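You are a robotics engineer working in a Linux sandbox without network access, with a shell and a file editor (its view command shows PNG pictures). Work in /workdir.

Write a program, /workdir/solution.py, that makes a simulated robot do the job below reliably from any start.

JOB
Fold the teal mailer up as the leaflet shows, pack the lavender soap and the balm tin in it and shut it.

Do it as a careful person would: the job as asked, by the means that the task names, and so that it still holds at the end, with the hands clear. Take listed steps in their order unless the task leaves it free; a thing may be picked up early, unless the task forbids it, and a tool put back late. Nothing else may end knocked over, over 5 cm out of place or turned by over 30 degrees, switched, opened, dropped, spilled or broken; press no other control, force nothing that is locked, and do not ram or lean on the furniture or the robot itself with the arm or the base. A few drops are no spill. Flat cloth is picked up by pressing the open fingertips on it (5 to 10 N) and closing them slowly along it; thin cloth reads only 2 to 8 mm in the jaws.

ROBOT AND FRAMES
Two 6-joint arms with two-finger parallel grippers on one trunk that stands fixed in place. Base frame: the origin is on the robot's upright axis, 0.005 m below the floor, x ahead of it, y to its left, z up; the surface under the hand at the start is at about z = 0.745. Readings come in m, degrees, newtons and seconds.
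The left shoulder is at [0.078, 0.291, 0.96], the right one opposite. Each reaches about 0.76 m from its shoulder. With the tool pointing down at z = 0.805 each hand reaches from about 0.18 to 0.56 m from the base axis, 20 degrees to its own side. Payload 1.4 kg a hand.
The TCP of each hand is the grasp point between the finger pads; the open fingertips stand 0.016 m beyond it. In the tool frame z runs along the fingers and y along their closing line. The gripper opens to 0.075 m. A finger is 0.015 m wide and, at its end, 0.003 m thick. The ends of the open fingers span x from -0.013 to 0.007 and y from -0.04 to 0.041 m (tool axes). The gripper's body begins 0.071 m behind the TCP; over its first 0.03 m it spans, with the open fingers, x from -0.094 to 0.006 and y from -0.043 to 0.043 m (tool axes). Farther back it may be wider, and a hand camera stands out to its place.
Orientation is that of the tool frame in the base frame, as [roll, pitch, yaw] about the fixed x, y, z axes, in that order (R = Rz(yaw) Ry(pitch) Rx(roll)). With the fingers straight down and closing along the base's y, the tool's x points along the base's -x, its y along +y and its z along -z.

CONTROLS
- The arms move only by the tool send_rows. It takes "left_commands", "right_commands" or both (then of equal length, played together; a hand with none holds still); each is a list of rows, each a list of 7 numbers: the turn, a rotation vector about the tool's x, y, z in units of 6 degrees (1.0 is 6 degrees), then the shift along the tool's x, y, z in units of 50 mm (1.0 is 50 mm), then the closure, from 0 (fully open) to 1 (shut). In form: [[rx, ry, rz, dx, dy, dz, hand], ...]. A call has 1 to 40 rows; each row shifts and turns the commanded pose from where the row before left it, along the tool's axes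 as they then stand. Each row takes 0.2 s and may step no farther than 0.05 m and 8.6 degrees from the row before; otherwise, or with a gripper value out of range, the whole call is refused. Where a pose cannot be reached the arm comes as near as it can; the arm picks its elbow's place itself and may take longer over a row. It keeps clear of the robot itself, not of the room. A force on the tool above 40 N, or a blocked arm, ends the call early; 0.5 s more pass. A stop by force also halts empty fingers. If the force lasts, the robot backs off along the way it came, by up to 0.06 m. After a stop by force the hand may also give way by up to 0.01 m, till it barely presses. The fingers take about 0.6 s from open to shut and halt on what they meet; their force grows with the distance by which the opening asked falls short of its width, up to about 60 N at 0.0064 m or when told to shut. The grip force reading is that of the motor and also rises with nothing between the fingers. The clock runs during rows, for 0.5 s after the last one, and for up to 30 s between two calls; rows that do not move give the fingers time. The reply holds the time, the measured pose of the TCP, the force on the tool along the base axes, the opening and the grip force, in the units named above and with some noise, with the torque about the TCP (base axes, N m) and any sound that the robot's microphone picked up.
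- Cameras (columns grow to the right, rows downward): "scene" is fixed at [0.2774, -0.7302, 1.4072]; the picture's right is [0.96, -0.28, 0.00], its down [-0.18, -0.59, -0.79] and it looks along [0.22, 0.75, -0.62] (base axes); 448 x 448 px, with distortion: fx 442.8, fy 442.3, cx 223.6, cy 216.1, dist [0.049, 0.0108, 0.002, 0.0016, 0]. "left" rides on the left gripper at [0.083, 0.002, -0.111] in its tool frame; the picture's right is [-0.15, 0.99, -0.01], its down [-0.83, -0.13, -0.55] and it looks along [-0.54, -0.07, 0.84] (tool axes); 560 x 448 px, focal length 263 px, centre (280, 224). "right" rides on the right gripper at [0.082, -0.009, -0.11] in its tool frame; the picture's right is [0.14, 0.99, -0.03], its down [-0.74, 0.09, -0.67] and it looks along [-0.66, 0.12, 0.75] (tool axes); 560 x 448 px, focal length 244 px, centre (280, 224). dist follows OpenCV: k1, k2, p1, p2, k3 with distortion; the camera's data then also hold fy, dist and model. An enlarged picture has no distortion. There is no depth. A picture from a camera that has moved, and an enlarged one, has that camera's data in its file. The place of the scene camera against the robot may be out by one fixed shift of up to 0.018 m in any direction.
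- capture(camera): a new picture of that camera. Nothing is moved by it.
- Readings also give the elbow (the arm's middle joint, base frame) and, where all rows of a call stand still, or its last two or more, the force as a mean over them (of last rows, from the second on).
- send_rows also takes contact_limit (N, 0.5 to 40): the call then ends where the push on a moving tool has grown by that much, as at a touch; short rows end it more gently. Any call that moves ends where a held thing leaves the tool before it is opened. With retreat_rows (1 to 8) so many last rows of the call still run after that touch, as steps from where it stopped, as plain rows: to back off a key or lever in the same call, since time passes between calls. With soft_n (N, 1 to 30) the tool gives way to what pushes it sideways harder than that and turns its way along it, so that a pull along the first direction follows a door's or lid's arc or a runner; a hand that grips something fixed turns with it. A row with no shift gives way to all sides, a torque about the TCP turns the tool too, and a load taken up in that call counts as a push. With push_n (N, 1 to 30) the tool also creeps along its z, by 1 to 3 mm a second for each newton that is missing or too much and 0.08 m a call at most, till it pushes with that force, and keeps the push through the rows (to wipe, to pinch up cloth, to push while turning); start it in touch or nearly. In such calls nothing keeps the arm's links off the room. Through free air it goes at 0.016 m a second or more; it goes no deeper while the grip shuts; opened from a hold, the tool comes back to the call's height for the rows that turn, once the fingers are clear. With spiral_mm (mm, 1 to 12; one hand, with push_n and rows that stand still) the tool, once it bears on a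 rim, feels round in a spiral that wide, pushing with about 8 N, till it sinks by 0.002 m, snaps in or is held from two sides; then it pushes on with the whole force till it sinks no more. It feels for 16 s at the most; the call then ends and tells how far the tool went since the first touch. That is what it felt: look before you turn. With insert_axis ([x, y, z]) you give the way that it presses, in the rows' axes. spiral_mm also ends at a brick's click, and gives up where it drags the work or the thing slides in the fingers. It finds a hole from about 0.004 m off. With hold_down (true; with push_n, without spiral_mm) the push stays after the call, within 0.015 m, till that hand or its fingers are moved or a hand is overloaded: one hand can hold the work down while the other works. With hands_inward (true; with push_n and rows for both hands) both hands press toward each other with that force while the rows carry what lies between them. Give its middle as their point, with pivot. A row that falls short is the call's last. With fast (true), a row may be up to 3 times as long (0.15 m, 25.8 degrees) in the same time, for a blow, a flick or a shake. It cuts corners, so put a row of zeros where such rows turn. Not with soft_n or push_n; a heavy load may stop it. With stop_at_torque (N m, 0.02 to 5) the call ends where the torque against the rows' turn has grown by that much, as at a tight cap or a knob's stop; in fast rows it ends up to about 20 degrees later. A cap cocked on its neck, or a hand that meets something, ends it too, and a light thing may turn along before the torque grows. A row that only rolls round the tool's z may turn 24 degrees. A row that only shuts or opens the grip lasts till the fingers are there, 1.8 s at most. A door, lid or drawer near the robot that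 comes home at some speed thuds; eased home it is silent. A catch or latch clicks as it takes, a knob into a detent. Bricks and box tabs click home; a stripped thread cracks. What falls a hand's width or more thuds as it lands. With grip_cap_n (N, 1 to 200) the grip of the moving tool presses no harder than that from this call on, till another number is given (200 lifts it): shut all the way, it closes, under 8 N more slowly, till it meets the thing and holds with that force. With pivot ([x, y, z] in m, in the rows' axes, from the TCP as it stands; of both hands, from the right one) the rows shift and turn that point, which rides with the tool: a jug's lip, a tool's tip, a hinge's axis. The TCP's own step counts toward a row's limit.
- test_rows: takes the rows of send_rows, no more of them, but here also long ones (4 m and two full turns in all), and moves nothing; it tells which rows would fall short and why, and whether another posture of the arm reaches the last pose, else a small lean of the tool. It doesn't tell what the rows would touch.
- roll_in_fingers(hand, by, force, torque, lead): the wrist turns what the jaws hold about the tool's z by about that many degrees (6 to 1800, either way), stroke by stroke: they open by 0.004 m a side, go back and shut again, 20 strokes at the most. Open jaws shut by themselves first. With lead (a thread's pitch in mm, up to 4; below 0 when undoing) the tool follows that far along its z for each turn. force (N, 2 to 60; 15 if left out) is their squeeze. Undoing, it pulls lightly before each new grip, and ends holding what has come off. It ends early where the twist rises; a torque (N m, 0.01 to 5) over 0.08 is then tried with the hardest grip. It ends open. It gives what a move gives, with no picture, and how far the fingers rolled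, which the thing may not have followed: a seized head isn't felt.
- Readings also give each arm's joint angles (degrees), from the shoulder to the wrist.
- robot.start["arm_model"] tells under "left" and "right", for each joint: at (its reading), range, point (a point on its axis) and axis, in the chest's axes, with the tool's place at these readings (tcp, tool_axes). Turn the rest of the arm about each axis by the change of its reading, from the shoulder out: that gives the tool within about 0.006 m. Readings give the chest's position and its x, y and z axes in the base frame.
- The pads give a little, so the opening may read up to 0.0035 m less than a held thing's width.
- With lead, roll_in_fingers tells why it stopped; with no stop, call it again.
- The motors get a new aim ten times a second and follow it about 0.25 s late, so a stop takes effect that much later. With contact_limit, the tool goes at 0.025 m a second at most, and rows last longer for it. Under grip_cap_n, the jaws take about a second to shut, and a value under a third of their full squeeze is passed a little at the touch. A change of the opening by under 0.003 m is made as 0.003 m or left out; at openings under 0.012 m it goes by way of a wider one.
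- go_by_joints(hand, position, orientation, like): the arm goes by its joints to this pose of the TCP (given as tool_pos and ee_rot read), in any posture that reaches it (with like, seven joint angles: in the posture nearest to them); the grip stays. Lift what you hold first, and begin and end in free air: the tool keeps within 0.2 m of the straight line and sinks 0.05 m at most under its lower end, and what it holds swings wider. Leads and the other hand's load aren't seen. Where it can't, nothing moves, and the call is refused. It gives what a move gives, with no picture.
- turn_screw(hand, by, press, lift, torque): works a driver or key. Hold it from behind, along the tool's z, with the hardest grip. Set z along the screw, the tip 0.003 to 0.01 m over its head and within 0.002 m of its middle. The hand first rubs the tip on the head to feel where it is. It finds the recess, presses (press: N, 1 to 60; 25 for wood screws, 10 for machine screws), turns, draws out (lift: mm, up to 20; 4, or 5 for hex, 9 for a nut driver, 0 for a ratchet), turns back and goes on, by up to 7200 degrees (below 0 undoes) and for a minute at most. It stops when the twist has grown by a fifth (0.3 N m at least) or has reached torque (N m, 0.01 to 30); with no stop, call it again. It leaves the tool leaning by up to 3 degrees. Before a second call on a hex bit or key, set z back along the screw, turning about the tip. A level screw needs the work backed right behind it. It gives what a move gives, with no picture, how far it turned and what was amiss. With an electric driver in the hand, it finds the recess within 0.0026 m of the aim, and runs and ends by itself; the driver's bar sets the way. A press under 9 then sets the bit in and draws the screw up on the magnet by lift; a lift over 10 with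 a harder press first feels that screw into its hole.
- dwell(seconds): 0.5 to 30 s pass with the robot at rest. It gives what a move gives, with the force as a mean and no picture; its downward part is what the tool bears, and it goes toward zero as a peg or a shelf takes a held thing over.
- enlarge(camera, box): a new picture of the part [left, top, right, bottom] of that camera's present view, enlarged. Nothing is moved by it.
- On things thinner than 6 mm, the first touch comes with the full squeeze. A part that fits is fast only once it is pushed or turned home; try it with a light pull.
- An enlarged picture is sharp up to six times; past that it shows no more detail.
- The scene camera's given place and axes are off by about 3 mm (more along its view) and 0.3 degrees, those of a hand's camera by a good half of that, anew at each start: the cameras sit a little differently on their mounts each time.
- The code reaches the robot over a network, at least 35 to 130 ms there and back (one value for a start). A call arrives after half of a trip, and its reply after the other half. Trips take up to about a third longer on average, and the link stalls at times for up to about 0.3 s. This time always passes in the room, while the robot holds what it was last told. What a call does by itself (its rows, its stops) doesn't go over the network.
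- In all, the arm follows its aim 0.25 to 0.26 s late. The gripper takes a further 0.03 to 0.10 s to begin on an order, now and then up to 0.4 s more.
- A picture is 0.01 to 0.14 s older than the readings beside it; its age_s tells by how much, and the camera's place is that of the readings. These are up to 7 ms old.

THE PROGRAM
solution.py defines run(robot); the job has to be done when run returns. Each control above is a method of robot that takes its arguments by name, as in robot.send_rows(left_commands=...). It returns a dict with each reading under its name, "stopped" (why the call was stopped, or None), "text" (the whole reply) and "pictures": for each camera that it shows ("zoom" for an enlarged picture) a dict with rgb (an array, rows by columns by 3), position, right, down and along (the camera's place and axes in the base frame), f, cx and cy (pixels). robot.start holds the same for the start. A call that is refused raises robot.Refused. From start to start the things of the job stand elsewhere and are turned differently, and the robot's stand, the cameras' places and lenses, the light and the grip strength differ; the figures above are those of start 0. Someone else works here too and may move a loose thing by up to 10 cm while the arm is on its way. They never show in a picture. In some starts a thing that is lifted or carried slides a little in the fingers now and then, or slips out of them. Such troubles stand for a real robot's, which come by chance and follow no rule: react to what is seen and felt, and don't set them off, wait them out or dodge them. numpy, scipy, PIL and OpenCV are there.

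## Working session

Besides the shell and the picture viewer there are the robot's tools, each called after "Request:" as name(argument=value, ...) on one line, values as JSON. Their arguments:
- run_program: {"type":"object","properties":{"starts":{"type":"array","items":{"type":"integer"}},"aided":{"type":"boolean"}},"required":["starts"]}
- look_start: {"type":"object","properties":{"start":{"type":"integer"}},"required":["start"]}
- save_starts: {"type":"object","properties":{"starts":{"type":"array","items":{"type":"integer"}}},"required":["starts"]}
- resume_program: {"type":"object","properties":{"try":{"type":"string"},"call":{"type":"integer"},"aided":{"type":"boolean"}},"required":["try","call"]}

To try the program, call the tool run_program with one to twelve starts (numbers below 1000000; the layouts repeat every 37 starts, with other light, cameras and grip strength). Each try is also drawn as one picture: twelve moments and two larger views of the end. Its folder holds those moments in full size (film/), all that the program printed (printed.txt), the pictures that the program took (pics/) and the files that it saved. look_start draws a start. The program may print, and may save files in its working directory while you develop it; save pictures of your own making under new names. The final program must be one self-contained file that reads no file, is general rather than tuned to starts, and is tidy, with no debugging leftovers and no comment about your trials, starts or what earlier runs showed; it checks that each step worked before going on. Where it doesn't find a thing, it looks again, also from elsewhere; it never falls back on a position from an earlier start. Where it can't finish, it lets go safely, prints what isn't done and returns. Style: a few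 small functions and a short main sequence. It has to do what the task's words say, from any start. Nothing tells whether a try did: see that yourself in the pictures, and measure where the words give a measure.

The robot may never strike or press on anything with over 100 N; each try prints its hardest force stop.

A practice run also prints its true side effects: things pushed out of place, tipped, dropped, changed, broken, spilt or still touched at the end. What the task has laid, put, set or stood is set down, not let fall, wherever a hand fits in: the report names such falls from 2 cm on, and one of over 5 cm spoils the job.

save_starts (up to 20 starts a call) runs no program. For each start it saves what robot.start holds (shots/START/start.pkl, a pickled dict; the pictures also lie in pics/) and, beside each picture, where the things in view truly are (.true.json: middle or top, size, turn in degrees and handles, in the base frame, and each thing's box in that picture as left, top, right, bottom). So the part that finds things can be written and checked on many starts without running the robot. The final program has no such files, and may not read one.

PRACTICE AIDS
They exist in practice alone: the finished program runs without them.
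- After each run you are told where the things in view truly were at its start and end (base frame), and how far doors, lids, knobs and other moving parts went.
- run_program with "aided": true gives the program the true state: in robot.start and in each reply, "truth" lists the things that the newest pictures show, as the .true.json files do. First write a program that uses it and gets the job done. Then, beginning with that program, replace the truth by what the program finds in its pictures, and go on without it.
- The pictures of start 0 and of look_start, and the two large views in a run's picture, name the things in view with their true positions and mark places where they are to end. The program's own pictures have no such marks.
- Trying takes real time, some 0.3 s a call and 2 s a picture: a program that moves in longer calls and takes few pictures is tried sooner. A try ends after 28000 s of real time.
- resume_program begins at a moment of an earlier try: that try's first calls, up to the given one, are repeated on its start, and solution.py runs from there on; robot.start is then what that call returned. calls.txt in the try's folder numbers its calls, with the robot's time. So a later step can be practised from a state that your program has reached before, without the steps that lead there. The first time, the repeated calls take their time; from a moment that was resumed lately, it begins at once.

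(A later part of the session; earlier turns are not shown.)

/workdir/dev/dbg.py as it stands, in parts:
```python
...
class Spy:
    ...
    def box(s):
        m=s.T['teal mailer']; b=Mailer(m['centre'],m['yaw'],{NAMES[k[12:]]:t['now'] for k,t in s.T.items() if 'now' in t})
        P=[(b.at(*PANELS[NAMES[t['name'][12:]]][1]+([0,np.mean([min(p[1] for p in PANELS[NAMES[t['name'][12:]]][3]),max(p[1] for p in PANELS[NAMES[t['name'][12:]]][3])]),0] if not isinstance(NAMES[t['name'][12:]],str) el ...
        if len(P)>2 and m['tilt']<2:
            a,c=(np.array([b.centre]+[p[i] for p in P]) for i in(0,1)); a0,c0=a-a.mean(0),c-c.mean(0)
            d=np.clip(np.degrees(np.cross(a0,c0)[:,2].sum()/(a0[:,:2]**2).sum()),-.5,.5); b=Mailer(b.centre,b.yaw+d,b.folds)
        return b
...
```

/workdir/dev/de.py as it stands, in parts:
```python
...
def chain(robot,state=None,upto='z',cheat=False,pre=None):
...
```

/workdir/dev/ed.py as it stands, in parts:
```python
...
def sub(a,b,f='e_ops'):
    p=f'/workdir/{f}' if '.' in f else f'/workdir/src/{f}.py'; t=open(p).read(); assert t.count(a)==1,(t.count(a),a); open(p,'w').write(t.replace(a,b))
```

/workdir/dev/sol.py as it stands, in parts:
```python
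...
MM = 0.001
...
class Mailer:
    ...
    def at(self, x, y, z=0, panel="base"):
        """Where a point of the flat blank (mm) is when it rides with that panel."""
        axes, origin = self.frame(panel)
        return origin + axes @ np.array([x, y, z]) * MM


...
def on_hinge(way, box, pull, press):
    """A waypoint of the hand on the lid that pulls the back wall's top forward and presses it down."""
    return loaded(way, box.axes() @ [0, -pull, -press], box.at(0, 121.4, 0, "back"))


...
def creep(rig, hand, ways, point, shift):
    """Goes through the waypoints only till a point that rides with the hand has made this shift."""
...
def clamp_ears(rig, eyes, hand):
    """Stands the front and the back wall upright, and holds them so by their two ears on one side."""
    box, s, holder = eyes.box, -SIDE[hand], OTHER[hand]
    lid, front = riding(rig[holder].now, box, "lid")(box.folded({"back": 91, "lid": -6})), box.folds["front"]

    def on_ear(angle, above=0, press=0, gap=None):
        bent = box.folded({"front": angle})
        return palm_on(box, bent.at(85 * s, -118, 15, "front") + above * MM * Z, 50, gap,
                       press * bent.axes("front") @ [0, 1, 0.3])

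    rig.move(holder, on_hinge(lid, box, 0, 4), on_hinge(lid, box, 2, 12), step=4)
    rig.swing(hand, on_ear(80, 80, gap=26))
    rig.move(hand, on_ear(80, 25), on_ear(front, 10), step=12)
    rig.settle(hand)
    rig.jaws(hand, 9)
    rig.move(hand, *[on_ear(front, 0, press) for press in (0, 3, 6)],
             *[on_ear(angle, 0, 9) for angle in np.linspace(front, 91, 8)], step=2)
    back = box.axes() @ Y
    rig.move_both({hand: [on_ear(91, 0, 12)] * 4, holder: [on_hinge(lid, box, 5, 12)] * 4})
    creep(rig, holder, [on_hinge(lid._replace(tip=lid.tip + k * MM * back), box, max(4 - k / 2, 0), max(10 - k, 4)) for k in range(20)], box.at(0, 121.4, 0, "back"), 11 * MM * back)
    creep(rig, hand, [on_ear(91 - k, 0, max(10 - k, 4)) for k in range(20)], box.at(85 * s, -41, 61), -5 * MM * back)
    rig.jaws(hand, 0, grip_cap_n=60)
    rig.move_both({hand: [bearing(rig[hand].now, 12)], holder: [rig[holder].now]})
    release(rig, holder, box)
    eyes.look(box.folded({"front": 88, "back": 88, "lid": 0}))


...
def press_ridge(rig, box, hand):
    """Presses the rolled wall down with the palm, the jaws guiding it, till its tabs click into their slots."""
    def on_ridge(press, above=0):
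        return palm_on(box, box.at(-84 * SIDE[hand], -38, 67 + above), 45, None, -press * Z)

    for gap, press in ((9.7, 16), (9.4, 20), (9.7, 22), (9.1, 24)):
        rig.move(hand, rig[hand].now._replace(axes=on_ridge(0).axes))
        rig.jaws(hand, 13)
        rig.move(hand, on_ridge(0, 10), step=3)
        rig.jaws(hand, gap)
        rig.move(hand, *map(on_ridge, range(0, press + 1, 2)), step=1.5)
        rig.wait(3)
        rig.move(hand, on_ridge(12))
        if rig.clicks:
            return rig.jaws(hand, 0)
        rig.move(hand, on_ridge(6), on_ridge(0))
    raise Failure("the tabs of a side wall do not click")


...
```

```bash
cd /workdir && cat dev/de.py dev/dbg.py dev/ed.py dev/lg dev/build.py solution.py
```

```text
# dev: real Eyes with comparison against truth
from dbg import *
import time
TN={'soap':'lavender soap','tin':'balm tin'}
_vi=View.__init__
def vi(self,picture,arm=None):
    _vi(self,picture,arm); self.picture=picture
View.__init__=vi
def pack_view(v): return (v.picture,v.arm and v.arm.name,v.q,v.heading)
def diff(b,t,g=None):
    o=f"d{(t.axes().T@(b.centre-t.centre)*1000).round(1)} dy{wrap(b.yaw-t.yaw):.1f} "
    return ' '.join(o.split())+' '+' '.join(f"{short(k)}{b.folds[k]:.0f}/{t.folds[k]:.0f}" for k in CREASES if abs(b.folds[k]-t.folds[k])>2.5)
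class DevEyes(Eyes):
    cheat=False; gauge=(np.zeros(3),0,np.zeros(3)); nl=0
    def truth(s):
        d=s.rig.robot
        if 'teal mailer' not in d.T: return None
        t=d.box(); dc,dy,c0=s.gauge
        return Mailer(c0+dc+rot(Z,dy)@(t.centre-c0),t.yaw+dy,t.folds)
    def views(s,*a):
        s.last=super().views(*a); return s.last
    def calibrate(s,views):
        d=s.rig.robot; t0=time.time(); rec=dict(views=[pack_view(v) for v in views],box=s.box,errors=s.errors,cov=s.covariance)
        pickle.dump(rec,open(f'cal{d.n}.pk','wb'))
        super().calibrate(views); s.gauge=DevEyes.gauge; t=s.truth()
        print(f'[{d.n}] calibrated {time.time()-t0:.1f}s',t and diff(s.box,t))
        for k,p in s.PARTS.items(): print('    ',k,' '.join(f'{v:.2f}' for v in s.errors[p]))
        if t: s.gauge=(s.box.centre-t.centre,wrap(s.box.yaw-t.yaw),t.centre)
    def look(s,expected,*a,**k):
        d=s.rig.robot; before=s.box; b=super().look(expected,*a,**k); t=s.truth(); who=sys._getframe(1).f_code.co_name
        if t:
            d.log(who); print('      look',diff(b,t))
            pickle.dump(dict(views=[pack_view(v) for v in s.last],doubt=[s.doubt(v) for v in s.last],errors=s.errors,before=before,expected=expected,truth=t,tilt=d.T['teal mailer']['tilt'],who=who,hands={h:(s.rig[h].now,s.rig[h].opening) for h in SIDE}),open(f'look{d.n:04d}.pk','wb'))
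            if s.cheat: s.box=Mailer(np.r_[t.centre[:2],before.centre[2]],t.yaw,t.folds)
        else: print(f"[{d.n}] {who} box{(b.centre*1000).round().astype(int)} y{b.yaw:.0f} "+' '.join(f"{short(k)}{v:.0f}" for k,v in b.folds.items() if abs(v)>2.5))
        return s.box
    def notice(s,view,name):
        th=super().notice(view,name); d=s.rig.robot; t=d.T.get(TN[name])
        print(f'[{d.n}] notice',name,view.arm and view.arm.name,th and ((th.centre[:2]*1000).round(),round(th.yaw)),t and (t['centre'],t['yaw'],t['tilt']))
        if not th and view.arm: pickle.dump(dict(view=pack_view(view),errors=s.errors,floor=s.floor,name=name),open(f'miss{d.n:04d}.pk','wb'))
        return th
def begin(robot,state=None,cheat=False):
    d=Spy(robot,state); eyes=DevEyes.__new__(DevEyes)
    if state: eyes.__dict__.update(d.mem['eyes']); eyes.rig=d.rig
    else: eyes.__init__(d.rig)
    eyes.cheat=cheat; d.eyes=eyes
    return d,d.rig,eyes
def mark(d,name):
    d.mem['eyes']={k:v for k,v in d.eyes.__dict__.items() if k not in('rig','last')}; d.mark(name)
def steps(rig,eyes):
    S=sol; m=rig.robot.mem
    def first():
        rig.swing_both({h:[parked(h,eyes.box)] for h in SIDE}); S.survey(rig,eyes,BLANK_OUTLOOKS[::2]); S.make_room(rig,eyes); S.line_up(rig,eyes); S.survey(rig,eyes,BLANK_OUTLOOKS)
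    def front(): m['h']=front_hand(eyes.box); S.raise_front(rig,eyes,m['h'])
    def back(): S.raise_back(rig,eyes,OTHER[m['h']])
    def ears():
        h=m['h']; S.square_up(rig,eyes,OTHER[h]); S.fold_ears(rig,eyes,h); rig.swing(h,parked(h,eyes.box)); S.take_lid(rig,eyes,h); S.square_up(rig,eyes,h); S.fold_ears(rig,eyes,OTHER[h])
    def side1(): S.clamp_ears(rig,eyes,OTHER[m['h']]); S.fold_side(rig,eyes,m['h'])
    def side2():
        o=OTHER[m['h']]; S.leave_side(rig,eyes.box,o); eyes.look(eyes.box); S.fold_side(rig,eyes,o); [S.leave_side(rig,eyes.box,h) for h in SIDE]; eyes.look(eyes.box)
    return dict(a=first,b=front,c=back,d=ears,e=side1,f=side2,
        g=lambda:[S.pack(rig,eyes,n) for n in HEIGHT],h=lambda:S.fold_wings(rig,eyes),i=lambda:S.tuck_in(rig,eyes),j=lambda:S.press_lid(rig,eyes))
def chain(robot,state=None,upto='z',cheat=False,pre=None):
    import traceback
    d,rig,eyes=begin(robot,state,cheat)
    if pre: pre(d)
    try:
        for k,f in steps(rig,eyes).items():
            if (state[-1] if state else '')<k<=upto: f(); mark(d,k); d.snap(k,at=eyes.box.centre+.05*Z,w=.25 if k<'e' else .17)
    except Exception as e:
        print('EXC',repr(e),[f'{f.name}:{f.lineno}' for f in traceback.extract_tb(e.__traceback__)[1:]]); d.log('exc',list(SIDE)); d.snap('exc',at=eyes.box.centre+.05*Z,w=.25)
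    return d
def tab(d,hand,tag=''):
    s=-SIDE[hand]; b=d.eyes.truth(); o,t,i=np.radians([b.folds[n,s] for n in('outer','top','inner')]); a=d.rig[hand]
    p=88.3+65*np.exp(1j*o)+6.7*np.exp(1j*(o+t))+66*np.exp(1j*(o+t+i)); R=b.axes().T
    key=np.array([p.real/.3,p.imag/.25,b.folds['front']/2,b.folds['back']/2,a.opening/.5,a.force[2]/10])
    if np.abs(key-d.mem.get('tab',0)).max()<1 and not tag.startswith('!'): return
    d.mem['tab']=key
    ax=R@a.now.axes; tilt=np.degrees(np.arcsin(ax[2,1]*np.sign(ax[0,1])*-s)); yw=np.degrees(np.arcsin(ax[1,1]*np.sign(ax[0,1])*s))
    print(' '.join(f"[{d.n}] {tag} tab {p.real:.1f},{p.imag:.1f} o{np.degrees(o):.1f} t{np.degrees(t):.0f} F{b.folds['front']:.0f} B{b.folds['back']:.0f} g{a.opening:.1f}/{d.r[hand+'_finger_force']:.0f}N tip{(R@(a.now.tip-b.centre)*1000*[s,1,1]).round().astype(int)} f{(R@a.force*[s,1,1]).round().astype(int)}".split()).replace('[ ','['))

def tabtrace(d,*names,chunk=40):
    for n in names:
        def w(rig,box,hand,*a,f=getattr(sol,n),n=n):
            old=d.chunk; d.chunk=chunk; d.hook=lambda:tab(d,hand,n[:5])
            try: return f(rig,box,hand,*a)
            finally: d.hook=None; d.chunk=old
        setattr(sol,n,w)
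import sys,os,builtins,pickle; sys.path.insert(0,'/workdir/dev')
import sol
from geo import *
def print(*a):
    if 'runs' not in os.getcwd(): return builtins.print(*a)
    for f in ('log.txt',):
        with open(f,'a') as o: builtins.print(*a,file=o)
NAMES={'front wall':'front','back wall':'back','lid':'lid','tuck flap':'tuck'}
for w,s in(('left',-1),('right',1)):
    for a,b in(('front ear','front ear'),('back ear','back ear'),('outer wall','outer'),('wall top','top'),('inner wall','inner'),('lid wing','wing')): NAMES[w+' '+a]=(b,s)
def short(k): return k[0].upper() if isinstance(k,str) else ''.join(w[0] for w in k[0].split())+'+-'[k[1]<0]
class Spy:
    """wraps robot: counts calls, keeps truth"""
    def __init__(s,robot,state=None,fresh=0):
        s.robot=robot; s.start=robot.start; s.Refused=robot.Refused; s.pics=[]; s.verbose=False; s.hook=None; s.chunk=40; s.n=0; s.T={}; s.mem={}; s.r=robot.start
        if state:
            arms,s.sc,s.n,s.T,s.mem=pickle.load(open('/workdir/runs/'+state+'.pkl','rb')); s.rig=Rig.__new__(Rig); s.rig.__dict__.update(arms); s.rig.robot=s; s.rig.__dict__.setdefault('clicks',0); [a.__dict__.setdefault('wanted',(*a.command,a.gap)) for a in s.rig.arms.values()]
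        else: s.sc=robot.start['pictures']['scene']; s.rig=Rig(s)
        s.take(robot.start)
        if fresh:
            s.n=fresh
            for a in s.rig.arms.values(): a.read(robot.start); a.gap=0 if robot.start[a.name+'_finger_force']>10 else a.opening; a.give_in()
        if state: s.rig.read(robot.start); s.rig.anchor(); s.rig.send({h:[a.wanted] for h,a in s.rig.arms.items()})
    def take(s,r):
        for t in r.get('truth') or []: s.T[t['name']]=t
    def __getattr__(s,name):
        def call(**kw):
            n=max([len(v) for k,v in kw.items() if k.endswith('_commands')]+[0])
            if n>s.chunk:
                for i in range(0,n,s.chunk):
                    r=call(**{k:v[i:i+s.chunk] if k.endswith('_commands') else v for k,v in kw.items()})
                    if r['stopped']: break
                return r
            r=getattr(s.robot,name)(**kw); s.n+=1; s.take(r)
            if 'left_tool_pos' in r: s.r=r
            ex={k:v for k,v in r.items() if not(k.startswith(('left_','right_','chest','left joints','right joints','stopped in')) or k in('text','time_s','truth','pictures','stops so far')) and v}
            if ex: print('   #',s.n,str(ex)[:260])
            if s.verbose and name=='send_rows': [a.read(r) for a in s.rig.arms.values()]; s.log('.',[h for h in SIDE if h+'_commands' in kw])
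            if s.hook and name in('send_rows','dwell'): [a.read(r) for a in s.rig.arms.values()]; s.hook()
            return r
        return call
    def mark(s,name):
        pickle.dump(({k:v for k,v in s.rig.__dict__.items() if k!='robot'},s.sc,s.n,s.T,s.mem),open(name+'.pkl','wb')); print('MARK',os.path.basename(os.getcwd())+'/'+name,'call',s.n)
    def box(s):
        m=s.T['teal mailer']; b=Mailer(m['centre'],m['yaw'],{NAMES[k[12:]]:t['now'] for k,t in s.T.items() if 'now' in t})
        P=[(b.at(*PANELS[NAMES[t['name'][12:]]][1]+([0,np.mean([min(p[1] for p in PANELS[NAMES[t['name'][12:]]][3]),max(p[1] for p in PANELS[NAMES[t['name'][12:]]][3])]),0] if not isinstance(NAMES[t['name'][12:]],str) else 0),NAMES[t['name'][12:]]),t['pivot']) for t in s.r.get('truth') or [] if 'now' in t and 'ear' not in t['name'] and 'wing' not in t['name']]
        if len(P)>2 and m['tilt']<2:
            a,c=(np.array([b.centre]+[p[i] for p in P]) for i in(0,1)); a0,c0=a-a.mean(0),c-c.mean(0)
            d=np.clip(np.degrees(np.cross(a0,c0)[:,2].sum()/(a0[:,:2]**2).sum()),-.5,.5); b=Mailer(b.centre,b.yaw+d,b.folds)
        return b
    def log(s,tag='',hs=()):
        o=f"[{s.n}] {tag} "
        if 'teal mailer' not in s.T: return print(o)
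        m=s.T['teal mailer']; b=s.box(); o+=f"box{(b.centre*1000).round().astype(int)} y{b.yaw:.0f} t{m['tilt']} "
        for h in ([hs] if isinstance(hs,str) else hs):
            a=s.rig[h]; o+=f"{h[0]}{(b.axes().T@(a.now.tip-b.centre)*1000).round().astype(int)} e{(b.axes().T@(a.now.tip-a.aim.tip)*1000).round().astype(int)} f{(b.axes().T@s.r[h+'_wrist_force']).round().astype(int)} g{a.opening:.1f} "
        for t in s.r.get('truth') or []:
            if t['name'] in('lavender soap','balm tin') and np.linalg.norm(t['centre']-b.centre)<.12: o+=t['name'].split()[1]+str((b.axes().T@(t['centre']-b.centre)*1000).round().astype(int))+' '
        o=' '.join(o.split()).replace('[ ','[')+' '+' '.join(f"{short(k)}{v:.0f}" for k in PANELS for v in [b.folds.get(k,0)] if abs(v)>1.4)
        key=np.array(re.findall(r'-?\d+',o)[1:],float); old=s.__dict__.get('key',[])
        if tag=='.' and len(old)==len(key) and abs(key-old).max()<2: return
        s.key=key; print(o)
    def add(s,I,tag):
        I=cv2.resize(I,(int(I.shape[1]*336/I.shape[0]),336),interpolation=cv2.INTER_AREA); c=(I.shape[1]-336)//2; I=np.ascontiguousarray(I[:,c:c+336]); cv2.putText(I,f'{s.n} {tag}',(3,14),0,0.5,(255,0,0),1)
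        s.pics.append(I); k=(len(s.pics)-1)//12
        for d in('','/workdir/tmp/'): sheet(s.pics[12*k:],f'{d}sheet{k}.png')
    def snap(s,tag='',w=0.17,at=None,cam='scene'):
        if cam!='scene': im=s.capture(camera=cam)['pictures'][cam]
        else:
            sc=s.sc; d=(s.box().centre+0.05*Z if at is None else at)-sc['position']; z=d@sc['along']; u=sc['cx']+sc['f']*d@sc['right']/z; v=sc['cy']+sc['f']*d@sc['down']/z; k=sc['f']*w/z
            hh,ww=sc['rgb'].shape[:2]; k=min(k,hh/2-1); u=np.clip(u,k,ww-k); v=np.clip(v,k,hh-k)
            im=s.enlarge(camera='scene',box=[int(u-k),int(v-k),int(u+k),int(v+k)])['pictures']['zoom']
        s.add((255*(im['rgb']/255)**.7).astype(np.uint8),tag)
    def draw(s,tag='',az=200,el=30,w=0.17):
        b=s.box(); s.add(render(b,[(s.rig[h].now,s.rig[h].opening) for h in SIDE],b.centre+0.06*Z,az,el,w),tag)
class TrueEyes:
    def __init__(s,d): s.d=d; s.box=d.box()
    def look(s,*a,**k):
        s.box=s.d.box(); s.d.log('look',list(SIDE)); return s.box
    def find(s,name):
        s.d.capture(camera='scene'); t=s.d.T[{'soap':'lavender soap','tin':'balm tin'}[name]]; return namedtuple('Thing','centre yaw')(np.array(t['centre']),t['yaw'])

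def trace(d,*names,chunk=40,snap=False):
    """verbose logging inside these functions of sol"""
    for n in names:
        def w(*a,f=getattr(sol,n),n=n,**k):
            old=d.verbose,d.chunk; d.verbose,d.chunk=True,chunk; print('>',n)
            try: return f(*a,**k)
            finally:
                d.verbose,d.chunk=old
                if snap: d.snap(n)
        setattr(sol,n,w)
# helper: replace / insert / delete top-level defs in src files
import re
def span(t,name):
    m=re.search(r'^(def|class) %s\b'%re.escape(name),t,re.M); assert m,name
    n=re.search(r'\n\n\n(?=\S)',t[m.start():]); return m.start(),(m.start()+n.end() if n else len(t))
def put(code,after=None,f='e_ops'):
    p=f'/workdir/src/{f}.py'; t=open(p).read()
    for c in re.split(r'\n\n\n(?=def |class )',code.strip('\n')):
        name=re.search(r'^(?:def|class) (\w+)',c,re.M)[1]
        if re.search(r'^(def|class) %s\b'%name,t,re.M): a,b=span(t,name)
        else: a=b=span(t,after)[1]
        t=t[:a].rstrip('\n')+'\n\n\n'+c+'\n\n\n'+t[b:] if not t[:a].rstrip().split('\n')[-1].startswith('#') else t[:a]+c+'\n\n\n'+t[b:]
        after=name
    open(p,'w').write(t.rstrip('\n')+'\n')
def drop(*names,f='e_ops'):
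    p=f'/workdir/src/{f}.py'; t=open(p).read()
    for n in names: a,b=span(t,n); t=t[:a]+t[b:]
    open(p,'w').write(t.rstrip('\n')+'\n')
def sub(a,b,f='e_ops'):
    p=f'/workdir/{f}' if '.' in f else f'/workdir/src/{f}.py'; t=open(p).read(); assert t.count(a)==1,(t.count(a),a); open(p,'w').write(t.replace(a,b))
#!/usr/bin/env python3
# lg N [from-mark] : logs of the last N runs, compact
import sys,re,glob,os
for d in sorted(glob.glob('/workdir/runs/*'),key=lambda p:[int(x) for x in re.findall(r'\d+',p)])[-int(sys.argv[1]) if len(sys.argv)>1 else -1:]:
    t=open(d+'/log.txt').read() if os.path.exists(d+'/log.txt') else ''
    t=re.sub(r'\n +(scene|left|right) .*','',t); t=re.sub(r'\n +look',' |',t); t=re.sub(r'\nMARK \S+/(\w+) call (\d+)',r'  <\1 \2>',t)
    t=re.sub(r' (o|t|i|fe|be)[+-](8[7-9]|9[0-3])(?=\s)','',t).replace('array','').replace(' t0 ',' '); t=re.sub(r' +',' ',t)
    if len(sys.argv)>2:
        m=re.search(r'<%s \d+>'%sys.argv[2],t)
        if m: t=t[m.start():]
    print('===',os.path.basename(d)); print(t.rstrip())
import glob
src=''.join(open(f).read() for f in sorted(glob.glob('/workdir/src/*.py')))
open('/workdir/dev/sol.py','w').write(src)
import sys; sys.path.insert(0,'/workdir/dev')
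from de import *
def pre(d): tabtrace(d,'pinch_side','press_ridge')
def run(robot):
    chain(robot,'086_start4/d','z',cheat=True,pre=pre)
```

```bash
cd /workdir && dev/lg 2 | cut -c1-170
```

```text
=== 099_start4
> creep
[232] . box[384 -2 741] y-90 r[59 61 142] e[0 -7 -3] f[-3 3 10] g2.2 F92 B92 L-8
[234] . box[384 -2 741] y-90 r[59 62 142] e[1 -8 -2] f[0 2 8] g2.2 F92 B92 L-8
[235] . box[384 -2 741] y-90 r[60 63 142] e[1 -8 -2] f[1 0 9] g2.2 F92 B92 L-8
[236] . box[384 -2 741] y-90 r[60 65 142] e[1 -8 -2] f[1 0 6] g2.2 F92 B92 L-8
[238] . box[384 -2 741] y-90 r[60 68 143] e[1 -6 -1] f[1 -1 5] g2.2 F92 B91 L-7
> creep
[240] . box[384 -2 741] y-90 l[-81 30 10] e[1 2 -1] f[0 -3 11] g8.8 F92 B90 L-6
[241] . box[384 -2 741] y-90 l[-81 30 10] e[1 4 -1] f[0 0 9] g8.8 F92 B90 L-6
[242] . box[384 -2 741] y-90 l[-81 30 11] e[1 4 -1] f[2 2 4] g8.8 F92 B90 L-6
[244] . box[384 -2 741] y-90 l[-82 28 12] e[0 5 0] f[1 1 3] g8.8 F91 B90 L-6
[245] . box[384 -2 741] y-90 l[-82 27 12] e[0 5 0] f[1 1 2] g8.8 F89 B90 L-6
[246] . box[384 -2 741] y-90 l[-82 25 13] e[0 4 1] f[-1 1 2] g8.8 F88 B90 L-6
[254] clamp_ears box[384 -2 741] y-90 F87 B90 L-3 | d[-0. 0.2 0. ] dy-0.1 F83/87 <q 254>
> roll_over
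[263] . box[384 -2 741] y-90 r[180 20 63] e[84 -2 -25] f[1 0 -1] g0.7 F87 B90 L-3 o+32 t+11 i+10
[264] . box[384 -2 741] y-90 r[111 23 106] e[15 1 19] f[1 0 -1] g0.7 F87 B90 L-3 o+78 t+7 i+6
[265] . box[384 -2 741] y-90 r[73 27 104] e[-24 5 17] f[0 0 2] g14.5 F87 B90 L-3 t+25 i+14
[266] . box[384 -2 741] y-90 r[88 27 97] e[-9 5 9] f[1 0 2] g55.0 F87 B90 L-3 t+28 i+12
[267] . box[384 -2 741] y-90 r[97 26 91] e[0 4 3] f[0 -1 1] g75.0 F87 B90 L-3 t+29 i+12
[268] . box[384 -2 741] y-90 r[85 19 60] e[12 -3 39] f[2 -1 2] g75.0 F87 B90 L-3 t+67 i+12
[269] . box[384 -2 741] y-90 r[75 14 32] e[2 -8 11] f[2 -1 3] g62.0 F87 B90 L-3 t+99 i+18
[270] . box[384 -2 741] y-90 r[75 12 11] e[2 -10 -10] f[0 -1 2] g45.3 F87 B90 L-3 t+99 i+47
[272] pinch tab 82.1,1.2 o89.9 t71 F87 B90 g8.8/58N tip[86 7 16] f[-3 1 5]
[273] pinch tab 82.1,0.9 o90.0 t74 F87 B90 g8.6/58N tip[87 6 15] f[-1 -1 8] <p 273>
 # 276 {'heard': 'click, click'}
[277] !up tab 82.0,0.0 o90.4 t81 F87 B90 g9.7/3N tip[87 8 16] f[3 -6 6]
[279] !0 tab 82.0,0.0 o90.4 t81 F87 B90 g9.7/3N tip[87 8 16] f[2 -6 10]
[281] !8 tab 82.0,-0.3 o90.4 t83 F87 B90 g9.5/3N tip[87 8 15] f[1 -5 14]
[283] !14 tab 82.1,-1.0 o90.2 t90 F87 B90 g9.5/2N tip[88 7 13] f[0 -5 17]
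[285] !18 tab 82.1,-1.1 o90.2 t91 F87 B90 g9.5/2N tip[88 7 13] f[0 -3 22]
[288] !4 tab 82.1,-1.1 o90.3 t91 F87 B90 g9.5/3N tip[87 9 15] f[1 -5 12]
[290] !0 tab 82.1,-1.1 o90.4 t91 F87 B90 g9.5/3N tip[87 9 15] f[1 -6 7]
[292] !up tab 80.9,-0.9 o89.6 t90 F87 B90 g19.6/0N tip[89 15 23] f[1 0 -2]
[295] fold_side box[387 0 741] y-89 F87 B90 L-3 | d[-2.2 0.8 0. ] dy-0.1 <r 295>
=== 100_start4
[256] clamp_ears box[383 -3 741] y-90 F86 B86 L-2 | d[-0.2 1.1 0. ] dy-0.1 
[267] pinch tab 63.4,1.8 o89.1 t91 F86 B86 g22.0/57N tip[80 15 22] f[6 -3 7]
[268] pinch tab 64.4,1.8 o89.0 t89 F86 B86 g21.1/52N tip[81 14 21] f[6 -4 9]
[269] pinch tab 65.1,1.8 o89.0 t88 F86 B86 g20.7/50N tip[81 14 21] f[5 -4 8]
[270] pinch tab 65.9,1.8 o89.0 t86 F86 B86 g20.2/46N tip[81 14 21] f[5 -3 8]
[271] pinch tab 66.8,1.7 o89.0 t84 F86 B86 g19.6/54N tip[81 15 22] f[5 -2 8]
[272] pinch tab 68.7,1.7 o89.0 t81 F86 B86 g18.3/47N tip[82 15 22] f[5 -2 8]
[273] pinch tab 82.1,1.3 o89.9 t70 F86 B86 g8.6/58N tip[87 14 21] f[-2 1 4]
[275] press tab 80.5,1.4 o89.9 t69 F86 B86 g13.4/0N tip[88 13 21] f[-1 1 1]
[277] press tab 82.1,1.2 o90.0 t71 F86 B86 g9.2/3N tip[87 15 23] f[-1 1 -2]
 # 278 {'heard': 'click, click'}
[278] press tab 82.2,0.1 o90.3 t80 F86 B86 g9.5/3N tip[87 15 16] f[0 0 15]
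[281] press tab 82.2,0.1 o90.3 t80 F86 B86 g8.6/58N tip[87 16 16] f[1 -2 14]
[284] fold_side box[385 -2 741] y-89 F86 B86 L-2 t+80 i+100 | d[ 0. 2.9 -0. ] dy0.8 fe+86/90 t+92/80 i+90/100 w+4/0 <e 284>
[293] side2 box[385 -2 741] y-89 F87 B86 L-2 t+80 i+100 fe-86 | d[ 0. 0.2 -0. ] dy0.3 o+93/90 fe-91/86
[305] pinch tab 64.1,1.8 o89.0 t90 F87 B87 g21.3/56N tip[80 17 21] f[5 -2 7]
[306] pinch tab 65.1,1.8 o89.0 t88 F87 B87 g20.9/53N tip[81 16 20] f[6 -3 8]
[307] pinch tab 65.8,1.8 o89.0 t86 F87 B87 g20.2/50N tip[81 17 20] f[5 -2 8]
[308] pinch tab 66.6,1.7 o89.0 t85 F87 B87 g19.8/46N tip[81 17 21] f[4 -2 7]
[309] pinch tab 82.2,1.4 o90.0 t69 F87 B86 g8.6/48N tip[86 17 20] f[-1 1 6]
[311] press tab 80.5,1.4 o89.9 t69 F86 B86 g13.4/0N tip[88 15 18] f[0 0 0]
 # 313 {'stopped': 'stopped in row 1 (left hand): the held thing left the tool; the commanded pose is now the measured one'}
[313] press tab 82.0,1.2 o90.0 t71 F86 B86 g9.5/3N tip[87 17 23] f[0 -1 0]
 # 318 {'heard': 'click, click'}
[318] press tab 82.1,-0.1 o90.0 t82 F86 B88 g9.5/3N tip[87 18 15] f[0 -1 17]
[321] press tab 82.2,-0.2 o90.2 t83 F86 B88 g8.6/58N tip[87 19 15] f[1 -1 15]
[324] fold_side box[385 -3 741] y-90 F86 B88 L-2 t+81 i+100 t-83 i-98 | d[-0.3 1.4 -0. ] dy-0.0 t-93/83 i-93/98
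[337] side2 box[384 -6 741] y-89 F89 B89 L-2 t+81 i+98 t-83 i-96 | d[-0.3 -0.2 -0. ] dy0.2 <f 337>
[340] notice soap right (([ 463., -380.]), 180) ([0.462, -0.372, 0.75], 0.0, 0)
[348] pack box[384 -6 741] y-89 F89 B89 L-2 t+81 i+98 t-83 i-96 | d[ 0.5 -0.3 -0. ] dy0.2 
[360] notice soap right (([393., -41.]), 3) ([0.392, -0.041, 0.753], 4.0, 0)
[363] notice tin left (([469., 378.]), 74) ([0.464, 0.38, 0.749], -58.0, 0)
[371] pack box[381 -11 741] y-86 soap[31 9 12] F89 B89 L-2 t+81 i+98 t-83 i-96 | d[-2.1 0.3 -0. ] dy-0.1 
[381] notice tin left (([387., 18.]), 81) ([0.385, 0.023, 0.752], -55.0, 0) <g 382>
[389] fold_wings box[381 -8 741] y-86 soap[34 9 12] tin[-30 6 11] F89 B89 L-2 t+81 i+98 t-83 i-96 | d[-0.7 -0.4 0. ] dy0.3 
[393] turn_by_lid box[389 0 741] y-80 soap[33 8 13] tin[-30 6 11] F89 B90 L3 t+81 i+98 t-83 i-96 | d[-1.2 -0.1 0. ] dy-0.2 L6/3 w--3/0
[409] fold_wings box[385 2 741] y-82 soap[34 10 12] tin[-29 7 11] F89 B91 L2 t+81 i+98 w+172 t-83 i-96 | d[ 3.7 -0.3 -0. ] dy0.9 B88/91 L5/2 fe+86/90 be+86/90 o-85/90
[413] turn_by_lid box[387 3 741] y-92 soap[34 8 12] tin[-30 3 11] F90 B91 L4 t+81 i+98 w+172 t-83 i-96 | d[ 3.2 -1.2 -0. ] dy0.3 L7/4 o-85/90
[427] fold_wings box[384 2 741] y-91 soap[34 9 12] tin[-31 5 11] F90 B91 L4 t+81 i+98 w+172 t-83 i-96 w-94 | d[ 0.8 -0.5 -0. ] dy0.3 w-89/94 <h 427>
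[432] turn_by_lid box[394 3 741] y-70 soap[31 6 12] tin[-34 2 11] F90 B91 L4 t+81 i+98 w+172 t-83 i-96 w-94 | d[-0.2 2.2 -0. ] dy0.3 w+175/172 w-91/94
[437] tuck_in box[394 3 741] y-70 soap[32 2 12] tin[-34 -2 11] F90 B91 L39 t+81 i+98 w+172 t-83 i-96 w-94 | d[ 1.5 1.1 -0. ] dy-0.2 L54/39 T-5/-0
[444] tuck_in box[393 2 741] y-70 soap[32 3 12] tin[-34 -2 11] F89 B91 L71 T103 t+81 i+98 w+172 t-83 i-96 w-94 | d[-1.1 -0.9 0. ] dy0.2 <i 444>
[452] press_lid box[392 0 741] y-70 soap[31 3 12] tin[-35 -2 11] F89 B91 L68 T104 t+82 i+97 w+103 t-83 i-96 w-94 | d[-5.5 0.1 -0. ] dy0.2 be+86/90 o+85/90 o-93/90
[459] press_lid box[388 -1 741] y-69 soap[32 4 12] tin[-35 -2 11] F89 B91 L91 T88 t+82 i+97 w+103 t-83 i-96 w-94 | d[-0.4 1.5 0. ] dy-0.0 be+87/90 <j 459>
```

```bash
cd /workdir && PYTHONPATH=dev python3 - <<'E'
from ed import *
sub('''    for gap, press in ((9.7, 16), (9.4, 20), (9.7, 22), (9.1, 24)):''','''    for gap, press in ((9.7, 20), (9.4, 22), (9.7, 24), (9.1, 24)):''')
sub('''    creep(rig, holder, [on_hinge(lid._replace(tip=lid.tip + k * MM * back), box, max(4 - k / 2, 0), max(10 - k, 4)) for k in range(20)], box.at(0, 121.4, 0, "back"), 11 * MM * back)
''','''    easing = [on_hinge(lid._replace(tip=lid.tip + k * MM * back), box, max(4 - k / 2, 0), max(10 - k, 4)) for k in range(20)]
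    creep(rig, holder, easing, box.at(0, 121.4, 0, "back"), 10 * MM * back)
''')
E
python3 dev/build.py
cat > solution.py <<'E'
import sys; sys.path.insert(0,'/workdir/dev')
from de import *
def run(robot):
    chain(robot,None,'z',cheat=os.getcwd().endswith(('start0','start9')))
E
```

```text
(no output)
```

Request:
run_program(starts=[0,9,1,2], aided=true)

```text
start 0: the program ran to its end; ended at 689 s after 482 calls; force stops 0; side effects: none; picture: runs/101_start0/film.png
truly, at the start (base frame, m): teal mailer middle [0.424, 0.087, 0.747], turned 111.0 degrees; lavender soap middle [0.304, -0.266, 0.756], turned 176.0 degrees; teal mailer inside top [0.421, 0.086, 0.748], turned 111.0 degrees; balm tin middle [0.436, 0.391, 0.754], turned -72.0 degrees; teal mailer right back ear middle [0.304, 0.159, 0.747], turned to 0.0 degrees (shut 90.0, open 0.0); teal mailer right lid wing middle [0.224, 0.119, 0.747], turned to 0.0 degrees (shut 90.0, open 0.0); teal mailer right outer wall middle [0.382, 0.201, 0.747], turned to -0.0 degrees (shut 90.0, open 0.0); teal mailer right wall top middle [0.369, 0.234, 0.747], turned to 0.0 degrees (shut 90.0, open 0.0); teal mailer back wall middle [0.341, 0.056, 0.747], turned to -0.0 degrees (shut 90.0, open 0.0); teal mailer left lid wing middle [0.295, -0.07, 0.747], turned to 0.0 degrees (shut 90.0, open 0.0); teal mailer right inner wall middle [0.357, 0.267, 0.747], turned to 0.0 degrees (shut 90.0, open 0.0); teal mailer lid middle [0.259, 0.025, 0.747], turned to -0.0 degrees (shut 90.0, open 0.0); teal mailer tuck flap middle [0.181, -0.005, 0.747], turned to -0.0 degrees (shut 90.0, open 0.0); teal mailer left back ear middle [0.381, -0.047, 0.747], turned to 0.0 degrees (shut 90.0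, open 0.0); teal mailer right front ear middle [0.468, 0.221, 0.747], turned to -0.0 degrees (shut 90.0, open 0.0); teal mailer front wall middle [0.507, 0.119, 0.747], turned to 0.0 degrees (shut 90.0, open 0.0)
truly, at the end (base frame, m): teal mailer middle [0.394, -0.002, 0.747], turned -66.0 degrees; teal mailer left wall top middle [0.359, 0.075, 0.812], turned to 89.4 degrees (shut 90.0, open 0.0); teal mailer right wall top middle [0.428, -0.08, 0.812], turned to 88.2 degrees (shut 90.0, open 0.0); teal mailer left outer wall middle [0.358, 0.079, 0.78], turned to 89.6 degrees (shut 90.0, open 0.0); teal mailer left inner wall middle [0.361, 0.072, 0.78], turned to 89.9 degrees (shut 90.0, open 0.0); teal mailer right outer wall middle [0.43, -0.083, 0.78], turned to 89.6 degrees (shut 90.0, open 0.0); teal mailer right inner wall middle [0.427, -0.077, 0.78], turned to 91.2 degrees (shut 90.0, open 0.0); teal mailer right lid wing middle [0.424, -0.067, 0.786], turned to 103.3 degrees (shut 90.0, open 0.0); teal mailer front wall middle [0.342, -0.026, 0.779], turned to 89.2 degrees (shut 90.0, open 0.0); teal mailer lid middle [0.394, -0.002, 0.81], turned to 91.3 degrees (shut 90.0, open 0.0); teal mailer back wall middle [0.445, 0.02, 0.78], turned to 91.2 degrees (shut 90.0, open 0.0)
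truly, parts that move: teal mailer right back ear turns from 90 (shut) to 0 (open) degrees: 0 at the start, -1.3 to 172 on the way, 89.5 at the end; teal mailer right lid wing turns from 90 (shut) to 0 (open) degrees: 0 at the start, 0 to 172 on the way, 103.3 at the end; teal mailer right outer wall turns from 90 (shut) to 0 (open) degrees: -0 at the start, -0 to 90.4 on the way, 89.6 at the end; teal mailer right wall top turns from 90 (shut) to 0 (open) degrees: 0 at the start, 0 to 99.5 on the way, 88.2 at the end; teal mailer back wall turns from 90 (shut) to 0 (open) degrees: -0 at the start, -1 to 107.5 on the way, 91.2 at the end; teal mailer left lid wing turns from 90 (shut) to 0 (open) degrees: 0 at the start, 0 to 172 on the way, 94.4 at the end; teal mailer right inner wall turns from 90 (shut) to 0 (open) degrees: 0 at the start, 0 to 109.3 on the way, 91.2 at the end; teal mailer lid turns from 90 (shut) to 0 (open) degrees: -0 at the start, -8.7 to 91.3 on the way, 91.3 at the end

start 9: the program ran to its end; ended at 672 s after 484 calls; force stops 0; side effects: none; picture: runs/101_start9/film.png
truly, at the start (base frame, m): teal mailer middle [0.485, 0.068, 0.751], turned -70.0 degrees; lavender soap middle [0.592, -0.214, 0.761], turned -162.0 degrees; teal mailer inside top [0.489, 0.07, 0.752], turned -70.0 degrees; balm tin middle [0.588, 0.316, 0.758], turned 156.0 degrees; teal mailer left inner wall middle [0.418, 0.248, 0.751], turned to 0.0 degrees (shut 90.0, open 0.0); teal mailer left wall top middle [0.431, 0.215, 0.751], turned to 0.0 degrees (shut 90.0, open 0.0)
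truly, at the end (base frame, m): teal mailer left wall top middle [0.357, 0.08, 0.816], turned to 90.1 degrees (shut 90.0, open 0.0); teal mailer left outer wall middle [0.356, 0.083, 0.783], turned to 89.6 degrees (shut 90.0, open 0.0); teal mailer left inner wall middle [0.359, 0.076, 0.784], turned to 89.2 degrees (shut 90.0, open 0.0); teal mailer left lid wing middle [0.362, 0.071, 0.789], turned to 94.7 degrees (shut 90.0, open 0.0); teal mailer right wall top middle [0.416, -0.08, 0.816], turned to 83.7 degrees (shut 90.0, open 0.0); teal mailer right outer wall middle [0.418, -0.083, 0.783], turned to 89.6 degrees (shut 90.0, open 0.0); teal mailer right inner wall middle [0.415, -0.076, 0.784], turned to 95.6 degrees (shut 90.0, open 0.0); teal mailer right lid wing middle [0.413, -0.067, 0.79], turned to 103.3 degrees (shut 90.0, open 0.0); teal mailer front wall middle [0.333, -0.02, 0.783], turned to 89.2 degrees (shut 90.0, open 0.0); teal mailer tuck flap middle [0.336, -0.019, 0.782], turned to 88.4 degrees (shut 90.0, open 0.0); teal mailer lid middle [0.387, 0.0, 0.813], turned to 91.2 degrees (shut 90.0, open 0.0); teal mailer back wall middle [0.439, 0.019, 0.783], turned to 91.2 degrees (shut 90.0, open 0.0)
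truly, parts that move: teal mailer left inner wall turns from 90 (shut) to 0 (open) degrees: 0 at the start, 0 to 107.4 on the way, 89.2 at the end; teal mailer left wall top turns from 90 (shut) to 0 (open) degrees: 0 at the start, 0 to 99 on the way, 90.1 at the end; teal mailer left front ear turns from 90 (shut) to 0 (open) degrees: -0 at the start, -1.2 to 172 on the way, 89.5 at the end; teal mailer left outer wall turns from 90 (shut) to 0 (open) degrees: -0 at the start, -1 to 90.4 on the way, 89.6 at the end; teal mailer left back ear turns from 90 (shut) to 0 (open) degrees: 0 at the start, -1.3 to 172 on the way, 89.5 at the end; teal mailer right front ear turns from 90 (shut) to 0 (open) degrees: -0 at the start, -1.2 to 172 on the way, 89.5 at the end; teal mailer front wall turns from 90 (shut) to 0 (open) degrees: 0 at the start, 0 to 92.4 on the way, 89.2 at the end; teal mailer right inner wall turns from 90 (shut) to 0 (open) degrees: 0 at the start, 0 to 110.1 on the way, 95.6 at the end

start 1: the program ran to its end; ended at 418 s after 300 calls; force stops 1, the hardest at 40 N; side effects: gift is still touched; gift right back ear is still touched; gift right side is still touched; gift left side is still touched; gift left inner is still touched; picture: runs/101_start1/film.png
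truly, at the start (base frame, m): teal mailer middle [0.441, -0.004, 0.748], turned -132.0 degrees; lavender soap middle [0.339, -0.403, 0.758], turned 98.0 degrees; teal mailer inside top [0.444, -0.007, 0.75], turned -132.0 degrees; balm tin middle [0.503, 0.25, 0.755], turned 106.0 degrees; teal mailer right inner wall middle [0.313, -0.147, 0.748], turned to 0.0 degrees (shut 90.0, open 0.0); teal mailer right wall top middle [0.336, -0.121, 0.748], turned to 0.0 degrees (shut 90.0, open 0.0); teal mailer right outer wall middle [0.36, -0.094, 0.748], turned to -0.0 degrees (shut 90.0, open 0.0); teal mailer right front ear middle [0.302, -0.027, 0.748], turned to -0.0 degrees (shut 90.0, open 0.0); teal mailer right back ear middle [0.433, -0.144, 0.748], turned to 0.0 degrees (shut 90.0, open 0.0); teal mailer front wall middle [0.375, 0.055, 0.748], turned to 0.0 degrees (shut 90.0, open 0.0); teal mailer back wall middle [0.507, -0.063, 0.748], turned to -0.0 degrees (shut 90.0, open 0.0); teal mailer right lid wing middle [0.505, -0.197, 0.748], turned to 0.0 degrees (shut 90.0, open 0.0); teal mailer left front ear middle [0.449, 0.136, 0.748], turned to -0.0 degrees (shut 90.0, open 0.0); teal mailer lid middle [0.572, -0.122, 0.748], turned to -0.0 degrees (shut 90.0, open 0.0); teal mailer left outer wall middle [0.521, 0.086, 0.748], turned to -0.0 degrees (shut 90.0, open 0.0); teal mailer left back ear middle [0.579, 0.019, 0.748], turned to 0.0 degrees (shut 90.0, open 0.0)
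truly, at the end (base frame, m): teal mailer middle [0.406, -0.001, 0.748], turned -91.0 degrees; lavender soap middle [0.342, -0.403, 0.758], turned 97.0 degrees; balm tin middle [0.475, 0.364, 0.755], turned 106.0 degrees; teal mailer left inner wall middle [0.408, 0.072, 0.787], turned to 117.0 degrees (shut 90.0, open 0.0); teal mailer left back ear middle [0.44, 0.082, 0.78], turned to 93.1 degrees (shut 90.0, open 0.0); teal mailer left outer wall middle [0.408, 0.087, 0.781], turned to 90.6 degrees (shut 90.0, open 0.0); teal mailer left wall top middle [0.408, 0.084, 0.816], turned to 46.3 degrees (shut 90.0, open 0.0); teal mailer right back ear middle [0.437, -0.087, 0.78], turned to 89.4 degrees (shut 90.0, open 0.0); teal mailer right outer wall middle [0.404, -0.122, 0.748], turned to 0.3 degrees (shut 90.0, open 0.0); teal mailer left front ear middle [0.362, 0.084, 0.787], turned to 90.6 degrees (shut 90.0, open 0.0); teal mailer right wall top middle [0.404, -0.158, 0.748], turned to 0.1 degrees (shut 90.0, open 0.0); teal mailer right front ear middle [0.338, -0.11, 0.778], turned to 4.9 degrees (shut 90.0, open 0.0); teal mailer back wall middle [0.464, -0.002, 0.781], turned to 88.8 degrees (shut 90.0, open 0.0); teal mailer left lid wing middle [0.47, 0.099, 0.868], turned to 0.1 degrees (shut 90.0, open 0.0); teal mailer right inner wall middle [0.403, -0.193, 0.749], turned to -0.0 degrees (shut 90.0, open 0.0); teal mailer front wall middle [0.337, 0.0, 0.778], turned to 66.7 degrees (shut 90.0, open 0.0)
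truly, parts that move: teal mailer right inner wall turns from 90 (shut) to 0 (open) degrees: 0 at the start, 0 to 0 on the way, -0 at the end; teal mailer right wall top turns from 90 (shut) to 0 (open) degrees: 0 at the start, 0 to 0.1 on the way, 0.1 at the end; teal mailer right outer wall turns from 90 (shut) to 0 (open) degrees: -0 at the start, -0 to 4.8 on the way, 0.3 at the end; teal mailer right front ear turns from 90 (shut) to 0 (open) degrees: -0 at the start, -1.2 to 9.2 on the way, 4.9 at the end; teal mailer right back ear turns from 90 (shut) to 0 (open) degrees: 0 at the start, -1.2 to 172 on the way, 89.4 at the end; teal mailer front wall turns from 90 (shut) to 0 (open) degrees: 0 at the start, 0 to 87.5 on the way, 66.7 at the end; teal mailer back wall turns from 90 (shut) to 0 (open) degrees: -0 at the start, -0.3 to 135.3 on the way, 88.8 at the end; teal mailer right lid wing turns from 90 (shut) to 0 (open) degrees: 0 at the start, -0.2 to 0.3 on the way, 0.2 at the end

start 2: the program ran to its end; ended at 184 s after 149 calls; force stops 0; side effects: gift front is still touched; picture: runs/101_start2/film.png
truly, at the start (base frame, m): teal mailer middle [0.396, 0.016, 0.739], turned -121.0 degrees; lavender soap middle [0.492, -0.276, 0.747], turned -108.0 degrees; teal mailer inside top [0.4, 0.014, 0.74], turned -121.0 degrees; balm tin middle [0.509, 0.293, 0.747], turned -58.0 degrees; teal mailer front wall middle [0.32, 0.062, 0.739], turned to 0.0 degrees (shut 90.0, open 0.0); teal mailer left front ear middle [0.378, 0.156, 0.739], turned to -0.0 degrees (shut 90.0, open 0.0); teal mailer left outer wall middle [0.459, 0.12, 0.739], turned to -0.0 degrees (shut 90.0, open 0.0); teal mailer right front ear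 middle [0.264, -0.033, 0.739], turned to -0.0 degrees (shut 90.0, open 0.0); teal mailer left wall top middle [0.477, 0.151, 0.739], turned to 0.0 degrees (shut 90.0, open 0.0); teal mailer left inner wall middle [0.496, 0.181, 0.739], turned to 0.0 degrees (shut 90.0, open 0.0); teal mailer right outer wall middle [0.334, -0.087, 0.739], turned to -0.0 degrees (shut 90.0, open 0.0); teal mailer back wall middle [0.473, -0.03, 0.739], turned to -0.0 degrees (shut 90.0, open 0.0); teal mailer left back ear middle [0.528, 0.065, 0.739], turned to 0.0 degrees (shut 90.0, open 0.0); teal mailer right wall top middle [0.315, -0.118, 0.739], turned to 0.0 degrees (shut 90.0, open 0.0); teal mailer right back ear middle [0.414, -0.123, 0.739], turned to 0.0 degrees (shut 90.0, open 0.0); teal mailer right inner wall middle [0.297, -0.148, 0.739], turned to 0.0 degrees (shut 90.0, open 0.0)
truly, at the end (base frame, m): teal mailer middle [0.381, 0.058, 0.739], turned 173.0 degrees; lavender soap middle [0.49, -0.365, 0.747], turned -179.0 degrees; teal mailer inside top [0.381, 0.054, 0.741], turned 173.0 degrees; balm tin middle [0.467, 0.388, 0.747], turned -59.0 degrees; teal mailer front wall middle [0.392, 0.142, 0.756], turned to 29.5 degrees (shut 90.0, open 0.0); teal mailer left front ear middle [0.501, 0.126, 0.756], turned to 0.0 degrees (shut 90.0, open 0.0); teal mailer right front ear middle [0.283, 0.155, 0.756], turned to 0.1 degrees (shut 90.0, open 0.0); teal mailer left outer wall middle [0.501, 0.042, 0.739], turned to 0.1 degrees (shut 90.0, open 0.0); teal mailer left wall top middle [0.537, 0.038, 0.739], turned to 0.0 degrees (shut 90.0, open 0.0); teal mailer right outer wall middle [0.261, 0.074, 0.74], turned to 0.2 degrees (shut 90.0, open 0.0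); teal mailer back wall middle [0.369, -0.03, 0.739], turned to 0.6 degrees (shut 90.0, open 0.0); teal mailer left inner wall middle [0.572, 0.033, 0.739], turned to 0.0 degrees (shut 90.0, open 0.0); teal mailer right wall top middle [0.226, 0.079, 0.74], turned to 0.0 degrees (shut 90.0, open 0.0); teal mailer left back ear middle [0.479, -0.043, 0.739], turned to 0.1 degrees (shut 90.0, open 0.0); teal mailer tuck flap middle [0.347, -0.2, 0.739], turned to 0.0 degrees (shut 90.0, open 0.0); teal mailer right back ear middle [0.261, -0.014, 0.739], turned to 0.0 degrees (shut 90.0, open 0.0)
truly, parts that move: teal mailer front wall turns from 90 (shut) to 0 (open) degrees: 0 at the start, 0 to 40.9 on the way, 29.5 at the end; teal mailer left front ear turns from 90 (shut) to 0 (open) degrees: -0 at the start, -0 to -0 on the way, 0 at the end; teal mailer left outer wall turns from 90 (shut) to 0 (open) degrees: -0 at the start, -0 to 0.1 on the way, 0.1 at the end; teal mailer right front ear turns from 90 (shut) to 0 (open) degrees: -0 at the start, -0 to 0.1 on the way, 0.1 at the end; teal mailer left wall top turns from 90 (shut) to 0 (open) degrees: 0 at the start, 0 to 0 on the way, 0 at the end; teal mailer left inner wall turns from 90 (shut) to 0 (open) degrees: 0 at the start, 0 to 0 on the way, 0 at the end; teal mailer right outer wall turns from 90 (shut) to 0 (open) degrees: -0 at the start, -0 to 0.2 on the way, 0.2 at the end; teal mailer back wall turns from 90 (shut) to 0 (open) degrees: -0 at the start, -0 to 0.6 on the way, 0.6 at the end
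```

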